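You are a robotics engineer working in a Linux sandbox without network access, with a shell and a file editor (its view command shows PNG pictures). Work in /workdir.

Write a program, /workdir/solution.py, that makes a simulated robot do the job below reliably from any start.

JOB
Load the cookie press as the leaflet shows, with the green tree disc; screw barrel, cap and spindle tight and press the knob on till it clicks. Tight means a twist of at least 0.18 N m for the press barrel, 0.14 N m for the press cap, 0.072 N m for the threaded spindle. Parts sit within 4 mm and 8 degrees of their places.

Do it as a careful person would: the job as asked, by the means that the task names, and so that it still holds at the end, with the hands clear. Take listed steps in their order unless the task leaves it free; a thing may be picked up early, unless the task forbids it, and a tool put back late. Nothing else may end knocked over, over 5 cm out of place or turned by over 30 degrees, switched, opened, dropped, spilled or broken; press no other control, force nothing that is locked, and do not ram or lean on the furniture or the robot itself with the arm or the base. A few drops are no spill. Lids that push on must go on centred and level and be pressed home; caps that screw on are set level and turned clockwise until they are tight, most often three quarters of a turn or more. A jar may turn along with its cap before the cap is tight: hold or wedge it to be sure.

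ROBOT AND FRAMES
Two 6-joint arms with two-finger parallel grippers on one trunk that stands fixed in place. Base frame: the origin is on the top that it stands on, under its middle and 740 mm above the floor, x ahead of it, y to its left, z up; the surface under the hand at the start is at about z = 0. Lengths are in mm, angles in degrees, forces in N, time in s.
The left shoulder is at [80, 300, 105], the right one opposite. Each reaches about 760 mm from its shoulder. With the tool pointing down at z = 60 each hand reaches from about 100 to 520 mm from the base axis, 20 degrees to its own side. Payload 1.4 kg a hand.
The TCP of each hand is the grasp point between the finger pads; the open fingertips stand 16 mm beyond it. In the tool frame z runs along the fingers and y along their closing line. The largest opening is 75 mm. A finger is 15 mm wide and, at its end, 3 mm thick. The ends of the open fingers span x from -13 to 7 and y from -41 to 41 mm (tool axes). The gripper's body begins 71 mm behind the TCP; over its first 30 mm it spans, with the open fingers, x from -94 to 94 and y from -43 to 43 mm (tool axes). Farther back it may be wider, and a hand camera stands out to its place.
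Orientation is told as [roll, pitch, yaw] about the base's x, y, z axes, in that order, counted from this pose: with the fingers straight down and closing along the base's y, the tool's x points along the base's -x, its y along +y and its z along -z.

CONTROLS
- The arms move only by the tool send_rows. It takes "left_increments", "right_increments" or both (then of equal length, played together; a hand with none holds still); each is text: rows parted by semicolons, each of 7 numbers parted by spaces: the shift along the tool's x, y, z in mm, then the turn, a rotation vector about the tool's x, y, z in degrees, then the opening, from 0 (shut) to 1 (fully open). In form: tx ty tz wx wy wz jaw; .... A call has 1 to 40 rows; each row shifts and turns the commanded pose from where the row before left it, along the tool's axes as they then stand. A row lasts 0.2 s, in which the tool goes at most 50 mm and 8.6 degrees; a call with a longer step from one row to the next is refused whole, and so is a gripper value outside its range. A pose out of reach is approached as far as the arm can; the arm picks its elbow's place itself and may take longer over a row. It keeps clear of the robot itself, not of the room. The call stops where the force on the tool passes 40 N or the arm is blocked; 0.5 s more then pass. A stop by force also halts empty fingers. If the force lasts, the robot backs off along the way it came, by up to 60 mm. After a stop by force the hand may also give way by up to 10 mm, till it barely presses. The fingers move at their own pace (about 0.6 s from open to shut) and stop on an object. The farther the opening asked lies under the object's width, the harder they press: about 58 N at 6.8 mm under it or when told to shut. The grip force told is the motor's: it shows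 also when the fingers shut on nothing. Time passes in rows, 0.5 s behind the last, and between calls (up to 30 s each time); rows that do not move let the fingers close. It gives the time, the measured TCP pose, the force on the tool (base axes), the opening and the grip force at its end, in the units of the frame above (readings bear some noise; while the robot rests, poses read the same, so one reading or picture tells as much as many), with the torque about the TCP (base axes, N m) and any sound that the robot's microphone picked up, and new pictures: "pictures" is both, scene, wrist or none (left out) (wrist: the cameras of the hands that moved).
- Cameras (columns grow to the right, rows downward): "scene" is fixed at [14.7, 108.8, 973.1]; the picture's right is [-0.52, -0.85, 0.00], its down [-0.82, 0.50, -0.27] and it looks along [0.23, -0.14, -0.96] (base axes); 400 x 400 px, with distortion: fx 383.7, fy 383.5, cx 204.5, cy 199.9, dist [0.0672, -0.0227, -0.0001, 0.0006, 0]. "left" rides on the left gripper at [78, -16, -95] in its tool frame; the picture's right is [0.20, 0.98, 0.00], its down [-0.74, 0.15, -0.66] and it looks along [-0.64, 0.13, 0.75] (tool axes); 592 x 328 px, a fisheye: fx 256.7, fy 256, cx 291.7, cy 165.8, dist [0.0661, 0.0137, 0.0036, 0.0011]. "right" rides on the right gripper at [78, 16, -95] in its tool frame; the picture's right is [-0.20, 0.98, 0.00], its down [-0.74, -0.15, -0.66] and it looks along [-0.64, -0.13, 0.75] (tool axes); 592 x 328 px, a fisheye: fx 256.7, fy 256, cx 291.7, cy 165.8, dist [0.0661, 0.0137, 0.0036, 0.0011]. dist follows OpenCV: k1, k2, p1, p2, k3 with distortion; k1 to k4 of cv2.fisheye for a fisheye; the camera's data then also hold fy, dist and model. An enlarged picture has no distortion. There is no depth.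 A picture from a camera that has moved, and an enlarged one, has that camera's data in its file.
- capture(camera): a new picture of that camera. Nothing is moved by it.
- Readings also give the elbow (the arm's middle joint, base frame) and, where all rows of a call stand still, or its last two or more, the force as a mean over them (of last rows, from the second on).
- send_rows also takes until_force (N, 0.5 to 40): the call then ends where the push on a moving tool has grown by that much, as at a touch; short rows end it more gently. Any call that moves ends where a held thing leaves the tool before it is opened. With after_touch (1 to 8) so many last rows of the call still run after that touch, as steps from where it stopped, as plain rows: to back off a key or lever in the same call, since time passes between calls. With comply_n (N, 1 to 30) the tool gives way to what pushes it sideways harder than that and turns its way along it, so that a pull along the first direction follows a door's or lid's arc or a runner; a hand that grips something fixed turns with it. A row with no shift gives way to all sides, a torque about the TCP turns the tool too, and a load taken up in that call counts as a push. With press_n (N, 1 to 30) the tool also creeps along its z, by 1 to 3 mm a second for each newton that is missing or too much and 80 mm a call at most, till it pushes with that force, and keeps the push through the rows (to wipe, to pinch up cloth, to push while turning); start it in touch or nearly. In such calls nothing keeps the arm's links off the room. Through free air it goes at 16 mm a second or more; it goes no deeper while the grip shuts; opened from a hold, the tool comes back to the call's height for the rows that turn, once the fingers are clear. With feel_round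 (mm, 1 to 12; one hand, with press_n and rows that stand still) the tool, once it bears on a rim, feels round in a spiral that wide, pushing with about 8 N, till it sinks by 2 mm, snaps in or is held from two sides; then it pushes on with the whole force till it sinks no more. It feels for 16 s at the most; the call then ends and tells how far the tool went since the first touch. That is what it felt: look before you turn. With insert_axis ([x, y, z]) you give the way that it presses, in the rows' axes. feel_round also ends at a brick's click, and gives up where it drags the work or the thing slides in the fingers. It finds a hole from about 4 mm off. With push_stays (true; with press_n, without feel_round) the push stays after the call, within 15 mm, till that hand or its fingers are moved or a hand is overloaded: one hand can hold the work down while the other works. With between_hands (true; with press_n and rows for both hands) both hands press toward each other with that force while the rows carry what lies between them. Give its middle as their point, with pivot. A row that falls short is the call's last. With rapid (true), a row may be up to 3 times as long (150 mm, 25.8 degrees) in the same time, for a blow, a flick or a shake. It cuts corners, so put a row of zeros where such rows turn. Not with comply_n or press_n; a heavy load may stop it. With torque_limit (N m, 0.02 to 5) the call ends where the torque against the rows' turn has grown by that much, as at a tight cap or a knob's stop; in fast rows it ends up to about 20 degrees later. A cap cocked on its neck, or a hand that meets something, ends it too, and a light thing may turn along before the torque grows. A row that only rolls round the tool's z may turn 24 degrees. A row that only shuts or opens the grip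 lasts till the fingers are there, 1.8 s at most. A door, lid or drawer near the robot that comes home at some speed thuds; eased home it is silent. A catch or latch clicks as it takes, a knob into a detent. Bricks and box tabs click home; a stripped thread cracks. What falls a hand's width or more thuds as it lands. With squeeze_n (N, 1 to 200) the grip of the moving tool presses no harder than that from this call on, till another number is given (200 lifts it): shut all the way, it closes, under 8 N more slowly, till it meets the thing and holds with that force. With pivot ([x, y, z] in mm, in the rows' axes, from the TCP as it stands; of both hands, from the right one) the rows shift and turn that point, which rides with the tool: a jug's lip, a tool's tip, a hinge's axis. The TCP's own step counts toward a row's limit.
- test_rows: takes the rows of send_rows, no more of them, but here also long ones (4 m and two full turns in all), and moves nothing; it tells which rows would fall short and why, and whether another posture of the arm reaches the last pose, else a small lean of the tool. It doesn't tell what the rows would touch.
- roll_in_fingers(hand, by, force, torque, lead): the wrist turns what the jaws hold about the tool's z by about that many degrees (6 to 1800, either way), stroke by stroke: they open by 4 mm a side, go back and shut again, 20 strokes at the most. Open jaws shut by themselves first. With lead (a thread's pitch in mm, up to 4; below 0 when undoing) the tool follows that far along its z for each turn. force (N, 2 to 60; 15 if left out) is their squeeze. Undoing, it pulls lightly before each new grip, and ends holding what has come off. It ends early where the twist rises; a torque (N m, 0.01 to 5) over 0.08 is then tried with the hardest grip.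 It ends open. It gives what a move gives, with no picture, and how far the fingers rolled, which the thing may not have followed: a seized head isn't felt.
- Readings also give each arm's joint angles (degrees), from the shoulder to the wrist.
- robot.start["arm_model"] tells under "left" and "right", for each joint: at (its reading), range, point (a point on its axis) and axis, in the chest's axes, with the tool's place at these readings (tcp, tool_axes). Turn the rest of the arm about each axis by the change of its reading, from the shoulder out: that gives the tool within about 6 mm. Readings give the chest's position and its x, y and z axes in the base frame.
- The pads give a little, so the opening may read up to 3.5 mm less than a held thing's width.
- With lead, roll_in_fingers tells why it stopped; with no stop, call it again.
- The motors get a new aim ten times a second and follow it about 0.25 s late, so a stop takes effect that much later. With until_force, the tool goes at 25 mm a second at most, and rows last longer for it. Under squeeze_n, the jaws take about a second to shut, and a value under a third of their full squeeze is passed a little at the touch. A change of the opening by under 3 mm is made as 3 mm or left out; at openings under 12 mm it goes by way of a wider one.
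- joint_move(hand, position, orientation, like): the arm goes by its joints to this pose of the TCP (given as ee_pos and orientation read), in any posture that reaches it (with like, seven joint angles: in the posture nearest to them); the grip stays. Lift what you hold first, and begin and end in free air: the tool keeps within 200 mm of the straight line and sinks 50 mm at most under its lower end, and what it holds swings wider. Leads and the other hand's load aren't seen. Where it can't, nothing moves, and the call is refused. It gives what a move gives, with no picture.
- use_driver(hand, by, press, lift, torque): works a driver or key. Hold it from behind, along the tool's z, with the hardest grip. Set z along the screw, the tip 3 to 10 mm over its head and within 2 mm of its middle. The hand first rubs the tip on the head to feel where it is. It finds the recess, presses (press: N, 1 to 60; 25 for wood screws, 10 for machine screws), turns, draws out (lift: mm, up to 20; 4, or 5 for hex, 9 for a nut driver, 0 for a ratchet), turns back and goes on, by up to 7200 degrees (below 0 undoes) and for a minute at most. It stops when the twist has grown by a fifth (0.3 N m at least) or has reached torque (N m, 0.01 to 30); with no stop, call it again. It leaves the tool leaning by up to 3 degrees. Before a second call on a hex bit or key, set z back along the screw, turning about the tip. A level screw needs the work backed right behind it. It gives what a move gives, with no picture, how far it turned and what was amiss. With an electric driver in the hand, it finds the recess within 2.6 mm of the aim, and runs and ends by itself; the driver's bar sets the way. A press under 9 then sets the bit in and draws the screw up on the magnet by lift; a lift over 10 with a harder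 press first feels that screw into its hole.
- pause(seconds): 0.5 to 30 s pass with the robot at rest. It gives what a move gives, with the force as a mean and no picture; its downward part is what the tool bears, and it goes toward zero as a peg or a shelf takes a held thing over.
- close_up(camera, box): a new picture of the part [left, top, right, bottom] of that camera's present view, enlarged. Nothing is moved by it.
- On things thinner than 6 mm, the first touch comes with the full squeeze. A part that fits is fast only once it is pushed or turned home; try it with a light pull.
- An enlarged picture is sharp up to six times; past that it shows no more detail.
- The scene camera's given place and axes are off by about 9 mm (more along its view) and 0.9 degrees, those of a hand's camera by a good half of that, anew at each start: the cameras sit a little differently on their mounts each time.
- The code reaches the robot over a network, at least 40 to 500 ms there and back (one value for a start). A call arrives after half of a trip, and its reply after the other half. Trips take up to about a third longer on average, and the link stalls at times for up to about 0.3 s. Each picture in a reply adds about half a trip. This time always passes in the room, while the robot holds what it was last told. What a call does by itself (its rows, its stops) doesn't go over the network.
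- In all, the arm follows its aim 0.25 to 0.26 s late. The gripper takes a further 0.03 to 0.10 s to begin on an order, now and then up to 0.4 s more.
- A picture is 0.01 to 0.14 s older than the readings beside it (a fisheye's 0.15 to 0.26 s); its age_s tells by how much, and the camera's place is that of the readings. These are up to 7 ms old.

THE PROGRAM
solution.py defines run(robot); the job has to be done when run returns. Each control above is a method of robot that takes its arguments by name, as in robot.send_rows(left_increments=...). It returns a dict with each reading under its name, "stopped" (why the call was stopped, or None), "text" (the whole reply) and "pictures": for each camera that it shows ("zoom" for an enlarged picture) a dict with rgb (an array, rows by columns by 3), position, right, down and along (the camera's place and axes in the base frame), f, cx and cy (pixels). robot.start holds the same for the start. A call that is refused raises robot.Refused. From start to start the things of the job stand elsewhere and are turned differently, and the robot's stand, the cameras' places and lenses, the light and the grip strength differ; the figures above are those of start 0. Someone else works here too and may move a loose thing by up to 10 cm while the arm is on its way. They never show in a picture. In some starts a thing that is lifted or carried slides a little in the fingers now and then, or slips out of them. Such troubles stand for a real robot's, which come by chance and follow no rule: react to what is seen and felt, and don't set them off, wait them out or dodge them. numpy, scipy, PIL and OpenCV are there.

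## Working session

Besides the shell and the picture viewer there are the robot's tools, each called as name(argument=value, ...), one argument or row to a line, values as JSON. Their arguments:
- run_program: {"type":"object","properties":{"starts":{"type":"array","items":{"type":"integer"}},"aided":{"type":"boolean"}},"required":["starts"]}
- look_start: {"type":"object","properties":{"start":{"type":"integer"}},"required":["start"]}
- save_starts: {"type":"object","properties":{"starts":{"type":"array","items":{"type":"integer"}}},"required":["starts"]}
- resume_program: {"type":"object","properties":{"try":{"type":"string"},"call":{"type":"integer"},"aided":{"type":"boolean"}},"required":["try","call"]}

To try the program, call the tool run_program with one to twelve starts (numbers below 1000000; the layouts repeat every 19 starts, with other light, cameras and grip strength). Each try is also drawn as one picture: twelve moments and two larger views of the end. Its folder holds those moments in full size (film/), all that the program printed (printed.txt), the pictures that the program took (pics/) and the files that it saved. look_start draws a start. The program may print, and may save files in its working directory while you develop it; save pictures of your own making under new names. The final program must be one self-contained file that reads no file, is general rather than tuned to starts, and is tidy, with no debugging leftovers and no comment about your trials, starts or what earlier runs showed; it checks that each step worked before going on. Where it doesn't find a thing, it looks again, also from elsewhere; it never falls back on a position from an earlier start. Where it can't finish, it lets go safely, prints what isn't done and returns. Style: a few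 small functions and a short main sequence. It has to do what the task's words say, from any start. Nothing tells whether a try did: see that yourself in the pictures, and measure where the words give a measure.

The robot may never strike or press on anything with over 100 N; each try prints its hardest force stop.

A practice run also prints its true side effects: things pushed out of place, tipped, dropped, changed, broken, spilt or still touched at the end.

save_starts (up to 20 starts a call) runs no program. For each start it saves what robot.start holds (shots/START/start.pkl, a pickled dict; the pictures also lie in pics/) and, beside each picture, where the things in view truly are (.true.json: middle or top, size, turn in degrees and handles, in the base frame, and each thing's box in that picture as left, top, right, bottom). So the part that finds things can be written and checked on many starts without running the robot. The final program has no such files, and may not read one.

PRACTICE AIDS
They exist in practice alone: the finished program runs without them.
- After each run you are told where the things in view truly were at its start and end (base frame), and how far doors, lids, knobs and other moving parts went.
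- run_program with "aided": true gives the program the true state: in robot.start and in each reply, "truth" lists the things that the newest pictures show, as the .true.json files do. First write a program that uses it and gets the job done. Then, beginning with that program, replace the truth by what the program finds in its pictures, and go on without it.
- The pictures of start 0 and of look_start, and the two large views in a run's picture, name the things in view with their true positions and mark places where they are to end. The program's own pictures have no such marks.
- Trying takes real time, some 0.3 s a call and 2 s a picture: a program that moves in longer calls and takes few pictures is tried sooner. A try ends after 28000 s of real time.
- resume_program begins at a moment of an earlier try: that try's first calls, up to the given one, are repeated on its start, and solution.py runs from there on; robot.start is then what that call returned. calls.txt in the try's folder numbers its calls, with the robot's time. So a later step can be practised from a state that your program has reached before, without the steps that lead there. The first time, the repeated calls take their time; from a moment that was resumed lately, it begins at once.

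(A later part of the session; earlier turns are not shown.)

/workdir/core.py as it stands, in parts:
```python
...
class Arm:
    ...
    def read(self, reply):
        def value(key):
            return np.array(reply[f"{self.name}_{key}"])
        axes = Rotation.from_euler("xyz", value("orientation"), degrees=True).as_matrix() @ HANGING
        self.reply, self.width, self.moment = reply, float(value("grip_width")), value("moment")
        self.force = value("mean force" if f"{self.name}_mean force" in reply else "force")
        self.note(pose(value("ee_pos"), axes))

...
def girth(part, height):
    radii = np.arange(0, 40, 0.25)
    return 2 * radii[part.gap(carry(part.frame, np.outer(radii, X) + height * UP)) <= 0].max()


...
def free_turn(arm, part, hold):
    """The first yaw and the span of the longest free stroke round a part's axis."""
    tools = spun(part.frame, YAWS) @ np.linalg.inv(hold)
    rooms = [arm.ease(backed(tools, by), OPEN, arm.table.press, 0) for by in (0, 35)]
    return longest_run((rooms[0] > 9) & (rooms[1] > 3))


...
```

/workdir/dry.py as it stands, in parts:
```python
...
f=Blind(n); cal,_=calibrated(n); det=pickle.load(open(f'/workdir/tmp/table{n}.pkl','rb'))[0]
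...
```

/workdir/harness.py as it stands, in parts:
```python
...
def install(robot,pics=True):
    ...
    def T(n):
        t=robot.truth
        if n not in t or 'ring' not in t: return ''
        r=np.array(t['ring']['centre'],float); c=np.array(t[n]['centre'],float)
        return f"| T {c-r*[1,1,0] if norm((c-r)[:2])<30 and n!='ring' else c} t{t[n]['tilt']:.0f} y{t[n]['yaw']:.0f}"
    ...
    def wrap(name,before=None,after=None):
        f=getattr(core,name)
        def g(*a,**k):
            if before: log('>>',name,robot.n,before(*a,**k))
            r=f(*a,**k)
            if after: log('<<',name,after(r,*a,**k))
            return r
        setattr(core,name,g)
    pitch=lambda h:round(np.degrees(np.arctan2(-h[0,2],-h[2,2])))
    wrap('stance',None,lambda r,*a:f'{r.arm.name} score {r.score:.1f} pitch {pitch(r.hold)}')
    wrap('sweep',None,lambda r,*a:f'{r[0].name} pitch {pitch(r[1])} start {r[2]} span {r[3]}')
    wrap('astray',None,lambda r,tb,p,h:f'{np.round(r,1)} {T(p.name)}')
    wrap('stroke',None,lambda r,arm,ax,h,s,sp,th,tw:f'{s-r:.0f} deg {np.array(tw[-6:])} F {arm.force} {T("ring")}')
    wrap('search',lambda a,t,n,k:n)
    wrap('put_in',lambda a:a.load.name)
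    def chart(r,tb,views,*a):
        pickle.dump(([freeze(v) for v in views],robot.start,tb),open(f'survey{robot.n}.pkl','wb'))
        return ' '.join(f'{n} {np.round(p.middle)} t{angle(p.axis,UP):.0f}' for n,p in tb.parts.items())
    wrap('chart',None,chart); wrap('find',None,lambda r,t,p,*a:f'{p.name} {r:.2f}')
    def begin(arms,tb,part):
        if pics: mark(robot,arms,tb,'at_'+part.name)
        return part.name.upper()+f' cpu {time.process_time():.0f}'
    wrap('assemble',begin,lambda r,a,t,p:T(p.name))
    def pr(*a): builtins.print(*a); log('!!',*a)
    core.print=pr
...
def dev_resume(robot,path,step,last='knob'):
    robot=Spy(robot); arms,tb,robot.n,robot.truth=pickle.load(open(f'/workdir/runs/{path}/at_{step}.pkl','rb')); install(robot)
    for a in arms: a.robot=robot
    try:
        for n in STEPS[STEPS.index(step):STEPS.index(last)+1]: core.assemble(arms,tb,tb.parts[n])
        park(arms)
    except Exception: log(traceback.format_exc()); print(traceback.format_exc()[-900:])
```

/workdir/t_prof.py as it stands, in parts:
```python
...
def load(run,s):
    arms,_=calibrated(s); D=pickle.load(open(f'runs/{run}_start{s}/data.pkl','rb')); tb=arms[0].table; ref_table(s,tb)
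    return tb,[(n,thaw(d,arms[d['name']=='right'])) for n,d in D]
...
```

```bash
cd /workdir && cat off.py dry.py fake.py dev.py; cat lg.sh; ls tmp | head -80; ls runs
```

```text
"""offline helpers"""
from dev import *
import glob, json, types
from mont import mont, scatter
def tru(s): return truth({'truth':json.load(open(f'/workdir/shots/{s%19}/pics/000_scene.true.json'))['things']})
def survey(s):
    f=glob.glob(f'/workdir/runs/00[678]_start{s}/survey.pkl')[0]
    vs,st=pickle.load(open(f,'rb')); rb=types.SimpleNamespace(start=st)
    tb=Table(); arms=[Arm(rb,'left',tb),Arm(rb,'right',tb)]
    return arms,[thaw(d,arms[d['name']=='right']) for d in vs]
def calibrated(s):
    vs,st=pickle.load(open(f'/workdir/cal/{s}.pkl','rb')); rb=types.SimpleNamespace(start=st)
    tb=Table(); arms=[Arm(rb,'left',tb),Arm(rb,'right',tb)]; views=[thaw(d,arms[d['name']=='right']) for d in vs]
    for v in views: v.arm.offsets=v.offsets; v.arm.mount=v.mount
    return arms,views
import os
def ref_table(s,tb):
    P,G=pickle.load(open(f'/workdir/ref/{s}.pkl','rb')); T=tru(s)
    for n in P: tb.parts[n]=Part(n,frame=P[n])
    t=T['leaflet']; R=turn((t['yaw']+90)*UP); foot=np.array(t['centre'])*[1,1,0]-96*R[:,0]
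    Rl=R@turn(25*Y); tb.leaflet=(G@pose(foot+Rl@[40,0,146],Rl),np.array([40,210,150]))
    for k in (-62,62): tb.fixtures.append(pillar('disc2',carry(G,(T['disc']['centre']+k*turn(T['disc']['yaw']*UP)@X)*[1,1,0]),24,24))
    return G
def setup(robot):
    s=int(os.getcwd().split('start')[-1]); robot=Spy(robot)
    vs,st=pickle.load(open(f'/workdir/cal/{s}.pkl','rb')); tb=Table(); now=robot.start; robot.start=st
    arms=[Arm(robot,'left',tb),Arm(robot,'right',tb)]; robot.start=now
    for d in vs: a=arms[d['name']=='right']; a.offsets=d['offsets']; a.mount=d['mount']
    for a in arms: a.read(now); a.order=a.reading; a.goal=a.q
    ref_table(s,tb); watch(robot); return robot,arms,tb

def watch(robot):
    """log every single-view fit with an overlay"""
    plain=core.fit; count=[0]
    def fit(parts,views,*a,**k):
        f0=parts[0].frame.copy(); c0=parts[0].middle; m=plain(parts,views,*a,**k); p=parts[0]
        if len(views)<=2:
            count[0]+=1; name=f'f{robot.n:03d}_{count[0]:02d}_{p.name}'
            cv2.imwrite(name+'.jpg',draw(views[-1],parts,others=k.get('others',a[3] if len(a)>3 else ())),[1,90])
            log('  fit',name,round(m,2),'at',np.round(p.at(0),1),'moved',np.round(p.middle-c0,1),'tilt',round(angle(p.axis,UP),1),'by',round(angle(p.axis,f0[:3,2]),1))
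        return m
    core.fit=fit
def rel(robot,*names):
    T=robot.truth; r=np.array(T['ring']['centre'])
    log('  TRUTH ring',r,T['ring']['yaw'],T['ring']['tilt'],*[f"{n} {np.array(T[n]['centre'])-r*[1,1,0]} yaw {T[n]['yaw']} tilt {T[n]['tilt']}" for n in names])

def mark(robot,arms,tb,name,**extra):
    """checkpoint for resume_program"""
    keep=[(a.robot,a.reply,a.lens) for a in arms]
    for a in arms: a.robot=None; a.reply=None
    pickle.dump((arms,tb,robot.n,robot.truth,extra),open(f'{name}.pkl','wb'))
    for a,k in zip(arms,keep): a.robot,a.reply,a.lens=k
    log('MARK',name,robot.n); print('MARK',name,robot.n)
def resume(robot,path):
    robot=Spy(robot); arms,tb,robot.n,robot.truth,extra=pickle.load(open(f'/workdir/runs/{path}.pkl','rb'))
    for a in arms: a.robot=robot
    watch(robot); return robot,arms,tb
def trace():
    plain=Arm.send
    def send(a,postures,**k):
        r=plain(a,postures,**k); log('      order-q',postures[-1]-a.q,'goal-q',a.goal-a.q,'tcp miss',a.aim[:3,3]-a.tool[:3,3]); return r
    Arm.send=send

def torques():
    plain=Arm.send; f=open('tau.txt','w')
    def send(a,postures,**k):
        r=plain(a,postures,**k); T,P,A=a.links.forward(a.q)
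        tau=np.cross(A,T[:3,3]-P)@a.force/1000+A@a.moment
        print(a.robot.n,*np.round(postures[-1]-a.q,3),*np.round(tau,3),file=f,flush=True); return r
    Arm.send=send

def picture(path):
    p=json.load(open(path+'.json')); p['rgb']=cv2.imread(path+'.png')[...,::-1].copy(); return p
def state(run,step):
    arms,tb,n,tr=pickle.load(open(f'/workdir/runs/{run}/at_{step}.pkl','rb')); return arms,tb
def zooms(run):
    """call number -> picture path"""
    calls=[int(l.split()[0]) for l in open(f'/workdir/runs/{run}/calls.txt') if 'close_up' in l]
    return dict(zip(calls,sorted((f[:-4] for f in glob.glob(f'/workdir/runs/{run}/pics/*_zoom.png')),key=lambda f:int(os.path.basename(f).split('_')[0]))))
"""python dry.py N.. : blind dry run of core.run on detected tables"""
from off import *
import importlib, harness, dev
src=open('/workdir/fake.py').read(); exec(src[src.index('class Fake'):src.index('import off\n_resume')])
class Blind(Fake):
    width=40
    def send_rows(s,**kw):
        r=Fake.send_rows(s,**kw)
        for h in('left','right'):
            if h+'_increments' in kw:
                o=float(kw[h+'_increments'].split()[-1])*75; s.r[h+'_grip_width']=o if o>0 else s.width
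        s.r['text']='snap'; return dict(s.r)
    def capture(s,camera):
        p=s.close_up(camera,[0,0,10,10])['pictures']['zoom']; return dict(pictures={camera:dict(s.start['pictures'][camera],**{k:p[k] for k in('position','right','down','along')})})
n=int(sys.argv[1]); d=f'/workdir/tmp/fake_start{n}'; os.makedirs(d,exist_ok=True); os.chdir(d)
f=Blind(n); cal,_=calibrated(n); det=pickle.load(open(f'/workdir/tmp/table{n}.pkl','rb'))[0]
if n==18: ref=Table(); ref_table(n,ref); det.parts['piston']=ref.parts['piston']
def calibrate(arms,views):
    for a,c in zip(arms,cal): a.offsets,a.mount=c.offsets,c.mount; a.note(a.reading)
    log('views',len(views))
def find(table,part,views,votes): part.frame=det.parts[part.name].frame; return 1
core.calibrate=calibrate; core.find_leaflet=lambda v:det.leaflet; core.find=find; core.colour_votes=lambda *a:None; core.sight=lambda *a:True; core.green_share=lambda v,p:float(np.ptp(p[:,0])<45)
now=[None]; asm=core.assemble
def assemble(arms,tb,p): now[:]=[p,tb]; f.width=girth(p,GRIPS[p.name].height)-1; asm(arms,tb,p)
core.assemble=assemble; core.is_tight=lambda tw,th:len(tw)>2 and now[0].at(0)[2]-now[1].press[0].at(0)[2]-PLACES[now[0].name].seat<0.3
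t=time.time(); robot=Spy(f); harness.install(robot,False); core.run(robot); dev.F.flush()
L=open('log.txt').read().split('\n')
print(n,robot.n,'calls',round(f.r['clock']),'s cpu',round(time.time()-t),*[l for l in L if l.startswith('views')],*[l.split()[2][0]+l.split()[4]+'/'+l.split()[6] for l in L if l.startswith('<< stance')],*[l.split()[2][0]+l.split()[4]+':'+l.split()[8] for l in L if l.startswith('<< sweep')])
"""python fake.py START : dry run of solution.py on an ideal blind robot"""
import sys,os,runpy; sys.path.insert(0,'/workdir')
from off import *
class Fake:
    class Refused(Exception): pass
    def __init__(s,n):
        s.cmd={}; s.vs,s.start=pickle.load(open(f'/workdir/cal/{n}.pkl','rb')); s.start['truth']=json.load(open(f'/workdir/shots/{n%19}/pics/000_scene.true.json'))['things']; s.r=dict(s.start); s.r['stopped']=None; s.r['text']=''
    def send_rows(s,**kw):
        for h in ('left','right'):
            if h+'_increments' not in kw: continue
            if h not in s.cmd:
                T=pose(s.r[h+'_ee_pos'],Rotation.from_euler('xyz',s.r[h+'_orientation'],degrees=True).as_matrix()@HANGING)
                K=Linkage(s.start['arm_model'][h],np.array(s.start['chest position'])); s.cmd[h]=[T,K,K.inverse(T)[0]]
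            T,K,q=s.cmd[h]; Ts=[]
            rows=np.array([r.split() for r in kw[h+'_increments'].split(';')],float); assert len(rows)<=40
            for r in rows:
                assert norm(r[:3])<=50 and norm(r[3:6])<=8.6 and 0<=r[6]<=1,r
                T=T@pose(r[:3],turn(r[3:6])); Ts.append(T)
            for c,room in zip(*K.inverse(np.array(Ts))):
                assert room>0,room
                q=np.clip(q,c-FRICTION,c+FRICTION)
            s.cmd[h]=[T,K,q]; T=K.forward(q)[0]
            s.r[h+'_ee_pos']=np.round(T[:3,3],2).tolist(); s.r[h+'_orientation']=np.round(Rotation.from_matrix(T[:3,:3]@HANGING).as_euler('xyz',degrees=True),2).tolist()
            s.r[h+'_grip_width']=max(75*r[6],20); s.r['clock']+=0.2*len(rows)+0.7
        return dict(s.r)
    def capture(s,camera): return dict(s.r)
    def pause(s,seconds): return dict(s.r)
    def close_up(s,camera,box):
        assert 0<=box[0]<box[2]<=592 and 0<=box[1]<box[3]<=328,box
        def rd(r): return pose(r[camera+'_ee_pos'],Rotation.from_euler('xyz',r[camera+'_orientation'],degrees=True).as_matrix()@HANGING)
        C=rd(s.r)@np.linalg.inv(rd(s.start))@camera_pose(s.start['pictures'][camera])
        return dict(s.r,pictures={'zoom':dict(rgb=np.zeros((592,592,3),np.uint8),f=900,cx=296,cy=296,position=C[:3,3],right=C[:3,0],down=C[:3,1],along=C[:3,2])})
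import off
_resume=off.resume
def resume(robot,path):
    r,arms,tb=_resume(robot,path)
    for a in arms: robot.cmd[a.name]=[a.order,a.links,a.q]; robot.r[a.name+'_ee_pos']=a.reading[:3,3].tolist(); robot.r[a.name+'_orientation']=Rotation.from_matrix(a.reading[:3,:3]@HANGING).as_euler('xyz',degrees=True).tolist()
    return r,arms,tb
off.resume=resume
n=int(sys.argv[1]); d=f'/workdir/tmp/fake_start{n}'; os.makedirs(d,exist_ok=True); os.chdir(d)
t=time.time(); f=Fake(n); runpy.run_path('/workdir/solution.py')['run'](f); print('sim',f.r['clock'],'cpu',time.time()-t)
"""dev harness: logs every call to log.txt and keeps replies in log.pkl"""
import sys; sys.path.insert(0,'/workdir')
import pickle, time, traceback, numpy as np
import core
from core import *
np.set_printoptions(precision=2,suppress=True,linewidth=220)
F=None
def log(*a):
    global F
    if F is None: F=open('log.txt','w')
    print(*a,file=F,flush=True)
def extra(r): return [l for l in r['text'].split('\n') if not l.startswith(('left_','right_','chest','clock')) and 'allow a turn' not in l and 'times; it has' not in l]
def short(n): return n.replace('press ','').replace('chilled ','').replace('threaded ','').replace('nose ','').replace(' log','').replace('tree ','')
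def truth(r): return {short(t['name']):t for t in r.get('truth',[])}
class Spy:
    def __init__(s,robot): s.robot=robot; s.start=robot.start; s.Refused=robot.Refused; s.n=0; s.clock=0; s.truth=truth(robot.start)
    def __getattr__(s,name):
        def call(**kw):
            r=getattr(s.robot,name)(**kw); s.n+=1; s.clock=r.get('clock',s.clock); s.truth.update(truth(r))
            h=[k[:-11] for k in kw if k.endswith('_increments')] or ([kw['hand']] if 'hand' in kw else [])
            o={k:v for k,v in kw.items() if not k.endswith('_increments') and k!='pictures'}
            if h:
                h=h[0]; n=kw.get(h+'_increments','').count(';')+1
                log(f' #{s.n} {s.clock} {h[0]} n{n}',o or '',r[h+'_ee_pos'],r[h+'_orientation'],'F',r.get(h+'_mean force',r[h+'_force']),r[h+'_moment'],'w',r[h+'_grip_width'],r[h+'_finger_force'],r['stopped'] or '',extra(r) or '')
            return r
        return call
def freeze(v):
    d={k:x for k,x in v.__dict__.items() if k not in ('tones','fingers','hues')}; a=d.pop('arm'); d['name']=a.name; d['offsets']=a.offsets; d['mount']=a.mount; return d
def thaw(d,arm=None):
    v=View.__new__(View); v.__dict__.update(d); v.arm=arm; v.grain=d.get('grain',1.0); return v

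def true_part(T,name,yawsign=1):
    t=T[name]; p=Part(name); c=np.array(t['centre'],float); ax=UP
    p.frame=standing(c-ax*p.height/2,ax); return p
def draw(view,parts,scale=1,col=(0,255,255),fing=False,others=()):
    im=cv2.resize(view.rgb[...,::-1].copy(),None,fx=scale,fy=scale,interpolation=cv2.INTER_CUBIC)
    if fing:
        m=cv2.resize(view.fingers.astype(np.uint8),None,fx=scale,fy=scale); cv2.drawContours(im,cv2.findContours(m,cv2.RETR_LIST,cv2.CHAIN_APPROX_NONE)[0],-1,(255,0,255),1)
    for p in parts:
        P,_=p.edges(view.eye,2.0); px=view.project(P); ok=view.clear(px)
        for b in [*parts,*others]: ok&=~b.hides(P,view.eye)
        for u in (px[ok]+0.5)*scale-0.5: cv2.circle(im,tuple(int(v) for v in u*8),6,col,-1,cv2.LINE_AA,3)
    return im
# lg.sh RUN : compact log
sed "s/TRUTH ring/T/; s/  */ /g; s/\['stops so far[^]]*\]//" runs/$1/log.txt | cut -c1-${2:-200}
a.png
a.txt
b.png
b.txt
c.png
fake_start0
fake_start1
fake_start10
fake_start11
fake_start12
fake_start13
fake_start14
fake_start15
fake_start16
fake_start17
fake_start18
fake_start2
fake_start3
fake_start4
fake_start5
fake_start6
fake_start7
fake_start8
fake_start9
m.png
m0.png
m10.png
o1
o2
src_024
table0.pkl
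table1.pkl
table10.pkl
table11.pkl
table12.pkl
table13.pkl
table14.pkl
table15.pkl
table16.pkl
table17.pkl
table18.pkl
table2.pkl
table3.pkl
table4.pkl
table5.pkl
table6.pkl
table7.pkl
table8.pkl
table9.pkl
v.py
votes0.pkl
votes1.pkl
votes10.pkl
votes11.pkl
votes12.pkl
votes13.pkl
votes14.pkl
votes15.pkl
votes16.pkl
votes17.pkl
votes18.pkl
votes2.pkl
votes3.pkl
votes4.pkl
votes5.pkl
votes6.pkl
votes7.pkl
votes8.pkl
votes9.pkl
002_start0
003_start0
004_start2
005_start11
005_start2
005_start8
006_start0
006_start3
006_start6
007_start1
007_start10
007_start11
007_start12
007_start13
007_start14
007_start2
007_start4
007_start5
007_start7
007_start8
007_start9
008_start15
008_start16
008_start17
008_start18
009_start2
009_start5
010_start2
010_start5
011_start2
012_start2
013_start2
014_start2
015_start2
016_start2
017_start2
018_start2
019_start2
020_start2
021_start2
022_start2
023_start11
023_start2
023_start9
024_start11
024_start2
024_start9
```

```bash
cd /workdir && python - <<'EOF'
s=open('harness.py').read()
old=s[s.index("    pitch=lambda h:"):s.index("    wrap('astray'")]
new='''    pitch=lambda h:round(np.degrees(np.arctan2(-h[0,2],-h[2,2])))
    wrap('stance',None,lambda r,arms,p,aside:f'{r.arm.name} score {r.score:.1f} pitch {pitch(np.linalg.inv(r.tool))} aside {aside}' if r.arm else f'none score 0 pitch - aside {aside}')
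    wrap('best_turner',None,lambda r,arms,p,g:f'{r[0].name} pitch {pitch(r[1])} span {core.free_turn(r[0],p,r[1])[1]}')
    wrap('vantage',None,lambda r,*a:f'{r.arm.name} score {r.score:.1f}')
    wrap('rim_edge',None,lambda r,p,v,rad,h:f'{rad} {r:.2f}')
    wrap('tell_ends',None,lambda r,a,p:f'axis {np.round(p.axis,2)} {T(p.name)}')
    wrap('lay_aside',lambda a:a.load.name)
    wrap('withdraw',lambda a:a.name)
    wrap('take',None,lambda r,a,p,**k:f'{r.name} w {r.width} {T(p.name)}')
    wrap('green_share',None,lambda r,*a:f'{r:.2f}')
'''
s=s.replace(old,new)
s=s.replace("STEPS[STEPS.index(step):STEPS.index(last)+1]","list(PLACES)[list(PLACES).index(step):list(PLACES).index(last)+1]")
open('harness.py','w').write(s)

s=open('dry.py').read()
s=s.replace("core.sight=lambda *a:True;","core.sight=lambda *a:True; core.rim_edge=lambda p,v,r,h:float((r==21)==bool(int(sys.argv[2])));")
s=s.replace("f.width=girth(p,GRIPS[p.name].height)-1","f.width=girth(p,GRIPS[p.name].height)-1")
s=s[:s.index("print(n,robot.n")]+'''print(n,robot.n,'calls',round(f.r['clock']),'s cpu',round(time.time()-t),*[l for l in L if l.startswith('views')],*[l.split()[2][0]+l.split()[4]+'/'+l.split()[6]+'A'*(l.split()[-1]=='True') for l in L if l.startswith('<< stance')],'|',*[l.split()[2][0]+l.split()[4]+':'+l.split()[6] for l in L if l.startswith('<< best_turner')],'|',*[l.split()[2][0]+l.split()[4] for l in L if l.startswith('<< vantage')])
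'''
open('dry.py','w').write(s)
EOF
export OMP_NUM_THREADS=1; time python dry.py 2 0
```

```text
The press is loaded, tight and has its knob on.
2 491 calls 794 s cpu 21 views 16 l16.0/12 l13.6/-55 l13.6/-55 l15.5/28 r16.0/12 r16.0/12 r16.0/30 r15.0/35 | l12:138 r12:150 r30:90 | l18.2 l-7.8 l17.4 l18.9 l18.7 l18.0 r18.8 r19.5 r17.9 l14.0
real	0m22.131s
user	0m21.924s
sys	0m0.135s
```

```bash
cd /workdir && export OMP_NUM_THREADS=1; (for n in $(seq 0 18); do python dry.py $n 0 2>&1 | tail -4; done > tmp/o1) & (cd /workdir; sleep 30; for n in $(seq 18 -1 0); do sed "s#fake_start{n}#fakeb_start{n}#" dry.py > tmp/dryb.py; PYTHONPATH=/workdir python tmp/dryb.py $n 1 2>&1 | tail -4; done > tmp/o2); wait; grep -v "^The press is" tmp/o1; echo; grep -v "^The press is" tmp/o2
```

```text
0 514 calls 852 s cpu 27 views 16 l16.0/12 l0.6/-55 l5.0/-100A r14.5/-55 l15.5/28 r16.0/12 r16.0/12 r16.0/30 r8.3/-45 | r12:150 r12:150 l36:90 | l17.9 r8.0 l14.0 r18.9 r18.7 l17.5 r18.7 r19.6 l13.3 r13.7 r16.5
spindle: the right arm can't reach there
spindle: the right arm can't reach there
Stopped: gave up on the spindle. Not done: spindle, knob.
1 562 calls 878 s cpu 20 views 16 l15.7/12 r14.5/-55 r14.5/-55 r15.5/28 r16.0/12 r16.0/12 r15.4/30 | r12:150 r12:150 r30:66 r20:0.0 r20:0.0 r20:0.0 r20:0.0 r20:0.0 r20:0.0 r20:0.0 | r15.0 r18.6 l-5.3 r19.0 r17.7 r17.6 r18.0 r19.1 l14.0
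2 491 calls 794 s cpu 19 views 16 l16.0/12 l13.6/-55 l13.6/-55 l15.5/28 r16.0/12 r16.0/12 r16.0/30 r15.0/35 | l12:138 r12:150 r30:90 | l18.2 l-7.8 l17.4 l18.9 l18.7 l18.0 r18.8 r19.5 r17.9 l14.0
3 493 calls 814 s cpu 22 views 16 l16.0/12 l15.5/63 l15.5/63 l12.5/125 l12.5/125 r16.0/12 r15.5/12 r16.0/30 r14.4/35 | r12:150 r12:150 r30:84 | l18.0 l15.7 l17.6 l19.0 l17.7 l18.5 r18.1 r19.3 r17.6 l14.1
4 503 calls 819 s cpu 15 views 16 l16.0/12 l15.5/63 l15.5/63 l15.5/28 r15.4/20 r15.5/20 r16.0/30 r14.3/35 | r12:150 r12:150 r30:78 | l18.1 l17.0 l9.4 l19.0 l18.1 r18.4 r19.5 r15.8 l14.1
5 505 calls 826 s cpu 22 views 16 l15.9/12 r3.9/-65 l14.0/-85A l14.0/-65 l15.5/28 r16.0/12 r16.0/12 r16.0/30 r16.0/28 | l12:150 r12:150 r30:96 | l18.3 r15.0 l-8.7 l17.8 l18.1 l17.2 r18.4 r19.1 r17.5 r17.3
6 503 calls 825 s cpu 20 views 16 l16.0/12 l15.1/63 l15.1/63 l13.0/65 l13.0/65 r13.3/28 r16.0/12 r16.0/30 r14.2/35 | r12:150 r12:150 r30:84 | l18.1 l16.6 l16.5 l18.6 l18.0 r18.1 r19.2 r17.5 l14.2
7 505 calls 832 s cpu 21 views 16 l16.0/12 l14.5/-55 l14.5/-55 l15.5/28 r15.0/28 r16.0/12 r16.0/30 r15.0/35 | r12:150 r12:150 l36:72 | l18.6 l19.1 l-25.2 l18.6 l18.8 l18.2 r18.0 r19.3 l14.1 l14.1
8 478 calls 774 s cpu 15 views 16 l16.0/12 l15.5/63 l15.5/63 l15.5/28 r16.0/12 r15.9/12 r16.0/30 r14.7/28 | l12:150 r12:150 r30:96 | l18.3 l17.9 l7.2 l19.0 l17.8 r18.4 r19.4 r17.7 r14.6
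9 501 calls 812 s cpu 16 views 16 l16.0/12 l15.5/63 l15.5/63 l16.0/20 r15.5/20 r16.0/12 r16.0/30 l14.5/28 | l12:150 r12:138 r30:78 | l18.6 l17.5 l-4.2 l18.9 l17.8 r18.3 r19.1 r17.4 l18.9
10 502 calls 842 s cpu 16 views 16 l16.0/12 r15.5/63 r15.5/63 l15.4/28 r16.0/12 r15.5/12 r16.0/30 r5.1/-36 | r12:150 r12:150 l36:72 | l17.7 r14.1 l7.5 r19.1 l17.9 r18.2 r19.3 l13.9 r12.4 l14.0
11 481 calls 788 s cpu 17 views 16 l16.0/12 r14.5/-55 r14.5/-55 l15.5/28 r16.0/12 r16.0/12 r16.0/30 r15.7/28 | r12:150 r12:150 r30:90 | l18.4 l16.4 l16.1 r18.9 r18.6 l17.8 r18.4 r19.4 r17.7 r15.3
12 492 calls 802 s cpu 17 views 16 l16.0/12 r15.5/63 r15.5/63 l15.5/28 r15.2/12 r16.0/12 r16.0/30 r14.4/35 | r12:150 r12:150 r30:84 | l18.0 l-7.8 l17.8 r19.0 l17.4 r18.3 r19.3 r16.8 l14.0
13 480 calls 787 s cpu 18 views 16 l16.0/12 l14.0/-65 l14.0/-65 l15.5/28 r15.5/20 r16.0/12 r16.0/30 l15.0/35 | l12:150 r12:150 r30:96 | l18.1 r6.8 l16.8 l18.9 l17.7 l17.5 r18.1 r19.2 r17.5 l19.0
14 489 calls 788 s cpu 12 views 16 l16.0/12 l15.5/63 l15.5/63 l16.0/20 l16.0/12 r16.0/12 r16.0/30 r15.2/28 | l12:150 r12:138 r30:84 | l19.3 r14.6 l19.2 l19.1 l18.4 l18.7 r19.3 r18.3 r17.6
15 477 calls 793 s cpu 18 views 16 l16.0/12 r14.5/-55 r14.5/-55 l15.5/28 r16.0/12 r16.0/12 r16.0/30 l14.2/35 | r12:150 r12:150 l36:96 | l18.0 r14.9 l-6.3 r19.0 r18.6 l17.7 r18.3 r19.4 l14.0 l19.0
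16 513 calls 813 s cpu 18 views 16 l16.0/12 l15.3/63 l15.3/63 l15.5/28 r15.5/20 r15.5/20 r15.7/30 r15.0/35 | l12:138 r20:138 r30:72 | l18.0 l17.6 l1.8 l18.8 l17.3 r18.0 r19.3 r14.0 l14.0
17 513 calls 830 s cpu 19 views 16 l16.0/12 l15.5/63 l15.5/63 l15.5/28 r15.5/20 r16.0/12 r16.0/30 l15.0/35 | l12:150 r12:138 r30:78 | l18.1 l17.7 l-6.4 l18.7 l17.8 r18.1 r19.3 r17.6 l17.5
18 492 calls 810 s cpu 23 views 16 l16.0/12 l14.5/-55 l14.5/-55 l15.5/28 r15.0/12 r15.6/12 r15.8/30 r11.3/28 | l12:150 r12:150 l36:96 | l18.4 r14.6 l16.6 l19.0 l18.6 l18.2 r18.1 r19.2 l14.0 l14.0

    import core
  File "/workdir/core.py", line 11, in <module>
    import cv2
ModuleNotFoundError: No module named 'cv2'
    import core
  File "/workdir/core.py", line 11, in <module>
    import cv2
ModuleNotFoundError: No module named 'cv2'
    import core
  File "/workdir/core.py", line 11, in <module>
    import cv2
ModuleNotFoundError: No module named 'cv2'
    import core
  File "/workdir/core.py", line 11, in <module>
    import cv2
ModuleNotFoundError: No module named 'cv2'
    import core
  File "/workdir/core.py", line 11, in <module>
    import cv2
ModuleNotFoundError: No module named 'cv2'
    import core
  File "/workdir/core.py", line 11, in <module>
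    import cv2
ModuleNotFoundError: No module named 'cv2'
    import core
  File "/workdir/core.py", line 11, in <module>
    import cv2
ModuleNotFoundError: No module named 'cv2'
    import core
  File "/workdir/core.py", line 11, in <module>
    import cv2
ModuleNotFoundError: No module named 'cv2'
    import core
  File "/workdir/core.py", line 11, in <module>
    import cv2
ModuleNotFoundError: No module named 'cv2'
    import core
  File "/workdir/core.py", line 11, in <module>
    import cv2
ModuleNotFoundError: No module named 'cv2'
    import core
  File "/workdir/core.py", line 11, in <module>
    import cv2
ModuleNotFoundError: No module named 'cv2'
    import core
  File "/workdir/core.py", line 11, in <module>
    import cv2
ModuleNotFoundError: No module named 'cv2'
    import core
  File "/workdir/core.py", line 11, in <module>
    import cv2
ModuleNotFoundError: No module named 'cv2'
    import core
  File "/workdir/core.py", line 11, in <module>
    import cv2
ModuleNotFoundError: No module named 'cv2'
    import core
  File "/workdir/core.py", line 11, in <module>
    import cv2
ModuleNotFoundError: No module named 'cv2'
    import core
  File "/workdir/core.py", line 11, in <module>
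    import cv2
ModuleNotFoundError: No module named 'cv2'
    import core
  File "/workdir/core.py", line 11, in <module>
    import cv2
ModuleNotFoundError: No module named 'cv2'
    import core
  File "/workdir/core.py", line 11, in <module>
    import cv2
ModuleNotFoundError: No module named 'cv2'
    import core
  File "/workdir/core.py", line 11, in <module>
    import cv2
ModuleNotFoundError: No module named 'cv2'
```

```bash
cd /workdir && export OMP_NUM_THREADS=1; sed -i "s#d=f'/workdir/tmp/fake_start{n}'#d=f'/workdir/tmp/fake{sys.argv[2]}_start{n}'#" dry.py; grep -v "^ #" tmp/fake_start1/log.txt | cut -c1-200 | sed -n '/SPINDLE/,$p' | head -50; grep -n "" tmp/fake_start1/log.txt | sed -n '/SPINDLE/,$p' | cut -c1-170 | sed -n 30,75p
```

```text
>> assemble 258 SPINDLE cpu 12
<< stance right score 15.4 pitch 30 aside False
  fit f260_067_spindle  [] at [ 333.7 -355.7    5.4] moved [0. 0. 0.] tilt 2.1 by 0.0 | T [ 344. -347.   62.] t0 y-88
  fit f265_068_spindle  [] at [ 333.8 -355.7   55.4] moved [0. 0. 0.] tilt 2.1 by 0.0 | T [ 344. -347.   62.] t0 y-88
<< take right w 21.0 | T [ 344. -347.   62.] t0 y-88
>> put_in 265 spindle
  fit f267_069_spindle  [] at [ 239.4 -179.   151.6] moved [0. 0. 0.] tilt 0.0 by 0.0 | T [ 344. -347.   62.] t0 y-88
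  fit f267_070_ring  [] at [ 239.4 -179.    -0.4] moved [0. 0. 0.] tilt 0.0 by 0.0 | T [ 236. -147.   11.] t0 y-95
  fit f273_071_spindle  [] at [ 239.4 -179.   134.6] moved [0. 0. 0.] tilt 0.0 by 0.0 | T [ 344. -347.   62.] t0 y-88
  fit f273_072_ring  [] at [ 239.4 -179.    -0.4] moved [0. 0. 0.] tilt 0.0 by 0.0 | T [ 236. -147.   11.] t0 y-95
<< astray [0. 0. 0.] | T [ 344. -347.   62.] t0 y-88
  fit f275_073_spindle  [] at [ 239.4 -179.   125.6] moved [0. 0. 0.] tilt 0.0 by 0.0 | T [ 344. -347.   62.] t0 y-88
<< astray [ 0. -2.  0.] | T [ 344. -347.   62.] t0 y-88
<< stroke 66 deg [0. 0. 0.] F [ 0.2  0.1 -0.1] | T [ 236. -147.   11.] t0 y-95
<< vantage left score 14.0
  fit f285_074_ring  [] at [ 239.4 -179.    -0.4] moved [0. 0. 0.] tilt 0.0 by 0.0 | T [ 236. -147.   11.] t0 y-95
  fit f285_075_spindle  [] at [ 239.4 -179.   127.6] moved [0. 0. 0.] tilt 0.0 by 0.0 | T [ 344. -347.   62.] t0 y-88
<< astray [0. 0. 0.] | T [ 344. -347.   62.] t0 y-88
<< best_turner right pitch 30 span 66
  fit f288_076_spindle  [] at [ 239.4 -179.   127.6] moved [0. 0. 0.] tilt 0.0 by 0.0 | T [ 344. -347.   62.] t0 y-88
  fit f288_077_ring  [] at [ 239.4 -179.    -0.4] moved [0. 0. 0.] tilt 0.0 by 0.0 | T [ 236. -147.   11.] t0 y-95
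<< stroke 66 deg [0. 0. 0.] F [ 0.2  0.1 -0.1] | T [ 236. -147.   11.] t0 y-95
  fit f298_078_spindle  [] at [ 237.6 -180.6  126.9] moved [0. 0. 0.] tilt 0.0 by 0.0 | T [ 344. -347.   62.] t0 y-88
  fit f298_079_ring  [] at [ 237.6 -180.6   -0.4] moved [0. 0. 0.] tilt 0.0 by 0.0 | T [ 236. -147.   11.] t0 y-95
<< stroke 60 deg [0. 0. 0. 0. 0. 0.] F [ 0.2  0.1 -0.1] | T [ 236. -147.   11.] t0 y-95
  fit f308_080_spindle  [] at [ 235.8 -182.3  126.2] moved [0. 0. 0.] tilt 0.0 by 0.0 | T [ 344. -347.   62.] t0 y-88
  fit f308_081_ring  [] at [ 235.8 -182.3   -0.4] moved [0. 0. 0.] tilt 0.0 by 0.0 | T [ 236. -147.   11.] t0 y-95
<< stroke 60 deg [0. 0. 0. 0. 0. 0.] F [ 0.2  0.1 -0.1] | T [ 236. -147.   11.] t0 y-95
  fit f318_082_spindle  [] at [ 234.  -183.9  125.5] moved [0. 0. 0.] tilt 0.0 by 0.0 | T [ 344. -347.   62.] t0 y-88
  fit f318_083_ring  [] at [ 234.  -183.9   -0.4] moved [0. 0. 0.] tilt 0.0 by 0.0 | T [ 236. -147.   11.] t0 y-95
<< stroke 60 deg [0. 0. 0. 0. 0. 0.] F [ 0.2  0.1 -0.1] | T [ 236. -147.   11.] t0 y-95
  fit f328_084_spindle  [] at [ 232.2 -185.5  124.9] moved [0. 0. 0.] tilt 0.0 by 0.0 | T [ 344. -347.   62.] t0 y-88
  fit f328_085_ring  [] at [ 232.2 -185.5   -0.4] moved [0. 0. 0.] tilt 0.0 by 0.0 | T [ 236. -147.   11.] t0 y-95
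<< stroke 60 deg [0. 0. 0. 0. 0. 0.] F [ 0.2  0.1 -0.1] | T [ 236. -147.   11.] t0 y-95
  fit f338_086_spindle  [] at [ 230.4 -187.2  124.2] moved [0. 0. 0.] tilt 0.0 by 0.0 | T [ 344. -347.   62.] t0 y-88
  fit f338_087_ring  [] at [ 230.4 -187.2   -0.4] moved [0. 0. 0.] tilt 0.0 by 0.0 | T [ 236. -147.   11.] t0 y-95
<< stroke 54 deg [0. 0. 0. 0. 0. 0.] F [ 0.2  0.1 -0.1] | T [ 236. -147.   11.] t0 y-95
  fit f348_088_spindle  [] at [ 228.6 -188.8  123.6] moved [0. 0. 0.] tilt 0.0 by 0.0 | T [ 344. -347.   62.] t0 y-88
  fit f348_089_ring  [] at [ 228.6 -188.8   -0.4] moved [0. 0. 0.] tilt 0.0 by 0.0 | T [ 236. -147.   11.] t0 y-95
<< stroke 54 deg [0. 0. 0. 0. 0. 0.] F [ 0.2  0.1 -0.1] | T [ 236. -147.   11.] t0 y-95
  fit f358_090_spindle  [] at [ 226.8 -190.4  123. ] moved [0. 0. 0.] tilt 0.0 by 0.0 | T [ 344. -347.   62.] t0 y-88
  fit f358_091_ring  [] at [ 226.8 -190.4   -0.4] moved [0. 0. 0.] tilt 0.0 by 0.0 | T [ 236. -147.   11.] t0 y-95
<< stroke 54 deg [0. 0. 0. 0. 0. 0.] F [ 0.2  0.1 -0.1] | T [ 236. -147.   11.] t0 y-95
  fit f368_092_spindle  [] at [ 224.9 -192.1  122.4] moved [0. 0. 0.] tilt 0.0 by 0.0 | T [ 344. -347.   62.] t0 y-88
  fit f368_093_ring  [] at [ 224.9 -192.1   -0.4] moved [0. 0. 0.] tilt 0.0 by 0.0 | T [ 236. -147.   11.] t0 y-95
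<< stroke 54 deg [0. 0. 0. 0. 0. 0.] F [ 0.2  0.1 -0.1] | T [ 236. -147.   11.] t0 y-95
  fit f378_094_spindle  [] at [ 223.1 -193.8  121.8] moved [0. 0. 0.] tilt 0.0 by 0.0 | T [ 344. -347.   62.] t0 y-88
  fit f378_095_ring  [] at [ 223.1 -193.8   -0.4] moved [0. 0. 0.] tilt 0.0 by 0.0 | T [ 236. -147.   11.] t0 y-95
<< stroke 54 deg [0. 0. 0. 0. 0. 0.] F [ 0.2  0.1 -0.1] | T [ 236. -147.   11.] t0 y-95
  fit f388_096_spindle  [] at [ 221.3 -195.4  121.2] moved [0. 0. 0.] tilt 0.0 by 0.0 | T [ 344. -347.   62.] t0 y-88
373: #280 455.00000000000034 r n4  [235.3, -170.58, 221.5] [0.94, -31.37, 0.37] F [0.2, 0.1, -0.1] [0.01, -0.03, 0.0] w 21.0 0.0  ['snap']
374:<< stroke 66 deg [0. 0. 0.] F [ 0.2  0.1 -0.1] | T [ 236. -147.   11.] t0 y-95
375: #281 456.50000000000034 r n4  [235.3, -170.58, 221.5] [0.94, -31.37, 0.37] F [0.2, 0.1, -0.1] [0.01, -0.03, 0.0] w 33.975 0.0  ['snap']
376: #282 458.4000000000003 r n6  [221.81, -169.31, 249.42] [2.03, -32.13, -0.19] F [0.2, 0.1, -0.1] [0.01, -0.03, 0.0] w 33.975 0.0  ['snap']
377:<< vantage left score 14.0
378: #283 461.3000000000003 r n11  [236.94, -345.88, 223.54] [-0.64, -24.07, -9.01] F [0.2, 0.1, -0.1] [0.01, -0.03, 0.0] w 75.0 0.0  ['snap']
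379: #284 467.2000000000003 l n26  [249.67, -34.5, 225.49] [20.99, -18.89, -122.8] F [0.4, -0.3, -0.1] [-0.04, 0.02, 0.0] w 75.0 0.0  ['snap']
380:  fit f285_074_ring  [] at [ 239.4 -179.    -0.4] moved [0. 0. 0.] tilt 0.0 by 0.0 | T [ 236. -147.   11.] t0 y-95
381:  fit f285_075_spindle  [] at [ 239.4 -179.   127.6] moved [0. 0. 0.] tilt 0.0 by 0.0 | T [ 344. -347.   62.] t0 y-88
382:<< astray [0. 0. 0.] | T [ 344. -347.   62.] t0 y-88
383:<< best_turner right pitch 30 span 66
384: #286 473.10000000000025 l n26  [213.18, 346.06, 214.98] [-2.95, -18.2, 15.98] F [0.4, -0.3, -0.1] [-0.04, 0.02, 0.0] w 75.0 0.0  ['snap']
385: #287 477.0000000000002 r n16  [231.72, -190.39, 253.43] [-1.66, -30.97, 67.65] F [0.2, 0.1, -0.1] [0.01, -0.03, 0.0] w 75.0 0.0  ['snap']
386:  fit f288_076_spindle  [] at [ 239.4 -179.   127.6] moved [0. 0. 0.] tilt 0.0 by 0.0 | T [ 344. -347.   62.] t0 y-88
387:  fit f288_077_ring  [] at [ 239.4 -179.    -0.4] moved [0. 0. 0.] tilt 0.0 by 0.0 | T [ 236. -147.   11.] t0 y-95
388: #289 479.30000000000024 r n8  [238.43, -173.54, 223.44] [-1.57, -31.12, 67.59] F [0.2, 0.1, -0.1] [0.01, -0.03, 0.0] w 38.025 0.0  ['snap']
389: #290 480.60000000000025 r n3 {'squeeze_n': 200} [238.43, -173.54, 223.44] [-1.57, -31.12, 67.59] F [0.2, 0.1, -0.1] [0.01, -0.03, 0.0] w 21.0 0.0  ['snap']
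390: #291 482.10000000000025 r n4  [223.43, -189.16, 213.79] [0.4, -25.54, 65.74] F [0.2, 0.1, -0.1] [0.01, -0.03, 0.0] w 21.0 0.0  ['snap']
391: #292 483.60000000000025 r n4  [214.8, -189.88, 209.68] [0.37, -23.86, 44.22] F [0.2, 0.1, -0.1] [0.01, -0.03, 0.0] w 21.0 0.0  ['snap']
392: #293 485.10000000000025 r n4  [205.44, -192.27, 206.06] [-1.67, -21.72, 23.97] F [0.2, 0.1, -0.1] [0.01, -0.03, 0.0] w 21.0 0.0  ['snap']
393: #294 486.60000000000025 r n4  [209.34, -183.3, 208.72] [-2.46, -23.8, 3.03] F [0.2, 0.1, -0.1] [0.01, -0.03, 0.0] w 21.0 0.0  ['snap']
394: #295 488.10000000000025 r n4  [235.38, -170.39, 221.1] [0.84, -31.29, 0.39] F [0.2, 0.1, -0.1] [0.01, -0.03, 0.0] w 21.0 0.0  ['snap']
395:<< stroke 66 deg [0. 0. 0.] F [ 0.2  0.1 -0.1] | T [ 236. -147.   11.] t0 y-95
396: #296 489.40000000000026 r n3  [235.38, -170.39, 221.1] [0.84, -31.29, 0.39] F [0.2, 0.1, -0.1] [0.01, -0.03, 0.0] w 38.025 0.0  ['snap']
397: #297 493.10000000000025 r n15  [236.74, -175.31, 222.69] [-1.58, -31.11, 67.59] F [0.2, 0.1, -0.1] [0.01, -0.03, 0.0] w 38.025 0.0  ['snap']
398:  fit f298_078_spindle  [] at [ 237.6 -180.6  126.9] moved [0. 0. 0.] tilt 0.0 by 0.0 | T [ 344. -347.   62.] t0 y-88
399:  fit f298_079_ring  [] at [ 237.6 -180.6   -0.4] moved [0. 0. 0.] tilt 0.0 by 0.0 | T [ 236. -147.   11.] t0 y-95
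400: #299 494.40000000000026 r n3  [236.74, -175.31, 222.69] [-1.58, -31.11, 67.59] F [0.2, 0.1, -0.1] [0.01, -0.03, 0.0] w 38.025 0.0  ['snap']
401: #300 495.7000000000003 r n3 {'squeeze_n': 200} [236.74, -175.31, 222.69] [-1.58, -31.11, 67.59] F [0.2, 0.1, -0.1] [0.01, -0.03, 0.0] w 21.0 0.0  ['snap']
402: #301 497.2000000000003 r n4  [218.86, -189.25, 213.0] [1.8, -25.37, 65.47] F [0.2, 0.1, -0.1] [0.01, -0.03, 0.0] w 21.0 0.0  ['snap']
403: #302 498.7000000000003 r n4  [213.44, -191.72, 209.09] [0.5, -23.89, 46.09] F [0.2, 0.1, -0.1] [0.01, -0.03, 0.0] w 21.0 0.0  ['snap']
404: #303 500.2000000000003 r n4  [203.51, -195.05, 205.11] [-1.29, -21.47, 27.62] F [0.2, 0.1, -0.1] [0.01, -0.03, 0.0] w 21.0 0.0  ['snap']
405: #304 501.7000000000003 r n4  [206.14, -188.02, 207.15] [-2.48, -23.2, 8.9] F [0.2, 0.1, -0.1] [0.01, -0.03, 0.0] w 21.0 0.0  ['snap']
406: #305 503.2000000000003 r n4  [233.59, -172.54, 220.44] [0.66, -31.27, 6.44] F [0.2, 0.1, -0.1] [0.01, -0.03, 0.0] w 21.0 0.0  ['snap']
407:<< stroke 60 deg [0. 0. 0. 0. 0. 0.] F [ 0.2  0.1 -0.1] | T [ 236. -147.   11.] t0 y-95
408: #306 504.5000000000003 r n3  [233.59, -172.54, 220.44] [0.66, -31.27, 6.44] F [0.2, 0.1, -0.1] [0.01, -0.03, 0.0] w 38.025 0.0  ['snap']
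409: #307 508.0000000000003 r n14  [235.01, -177.04, 221.99] [-1.58, -31.1, 67.6] F [0.2, 0.1, -0.1] [0.01, -0.03, 0.0] w 38.025 0.0  ['snap']
410:  fit f308_080_spindle  [] at [ 235.8 -182.3  126.2] moved [0. 0. 0.] tilt 0.0 by 0.0 | T [ 344. -347.   62.] t0 y-88
411:  fit f308_081_ring  [] at [ 235.8 -182.3   -0.4] moved [0. 0. 0.] tilt 0.0 by 0.0 | T [ 236. -147.   11.] t0 y-95
412: #309 509.3000000000003 r n3  [235.01, -177.04, 221.99] [-1.58, -31.1, 67.6] F [0.2, 0.1, -0.1] [0.01, -0.03, 0.0] w 38.025 0.0  ['snap']
413: #310 510.6000000000003 r n3 {'squeeze_n': 200} [235.01, -177.04, 221.99] [-1.58, -31.1, 67.6] F [0.2, 0.1, -0.1] [0.01, -0.03, 0.0] w 21.0 0.0  ['snap']
414: #311 512.1000000000004 r n4  [217.15, -190.9, 212.37] [1.8, -25.38, 65.47] F [0.2, 0.1, -0.1] [0.01, -0.03, 0.0] w 21.0 0.0  ['snap']
415: #312 513.6000000000004 r n4  [211.69, -193.39, 208.46] [0.51, -23.9, 46.08] F [0.2, 0.1, -0.1] [0.01, -0.03, 0.0] w 21.0 0.0  ['snap']
416: #313 515.1000000000004 r n4  [201.75, -196.73, 204.48] [-1.28, -21.47, 27.61] F [0.2, 0.1, -0.1] [0.01, -0.03, 0.0] w 21.0 0.0  ['snap']
417: #314 516.6000000000004 r n4  [204.41, -189.72, 206.52] [-2.48, -23.2, 8.9] F [0.2, 0.1, -0.1] [0.01, -0.03, 0.0] w 21.0 0.0  ['snap']
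418: #315 518.1000000000004 r n4  [231.86, -174.24, 219.78] [0.66, -31.27, 6.44] F [0.2, 0.1, -0.1] [0.01, -0.03, 0.0] w 21.0 0.0  ['snap']
```

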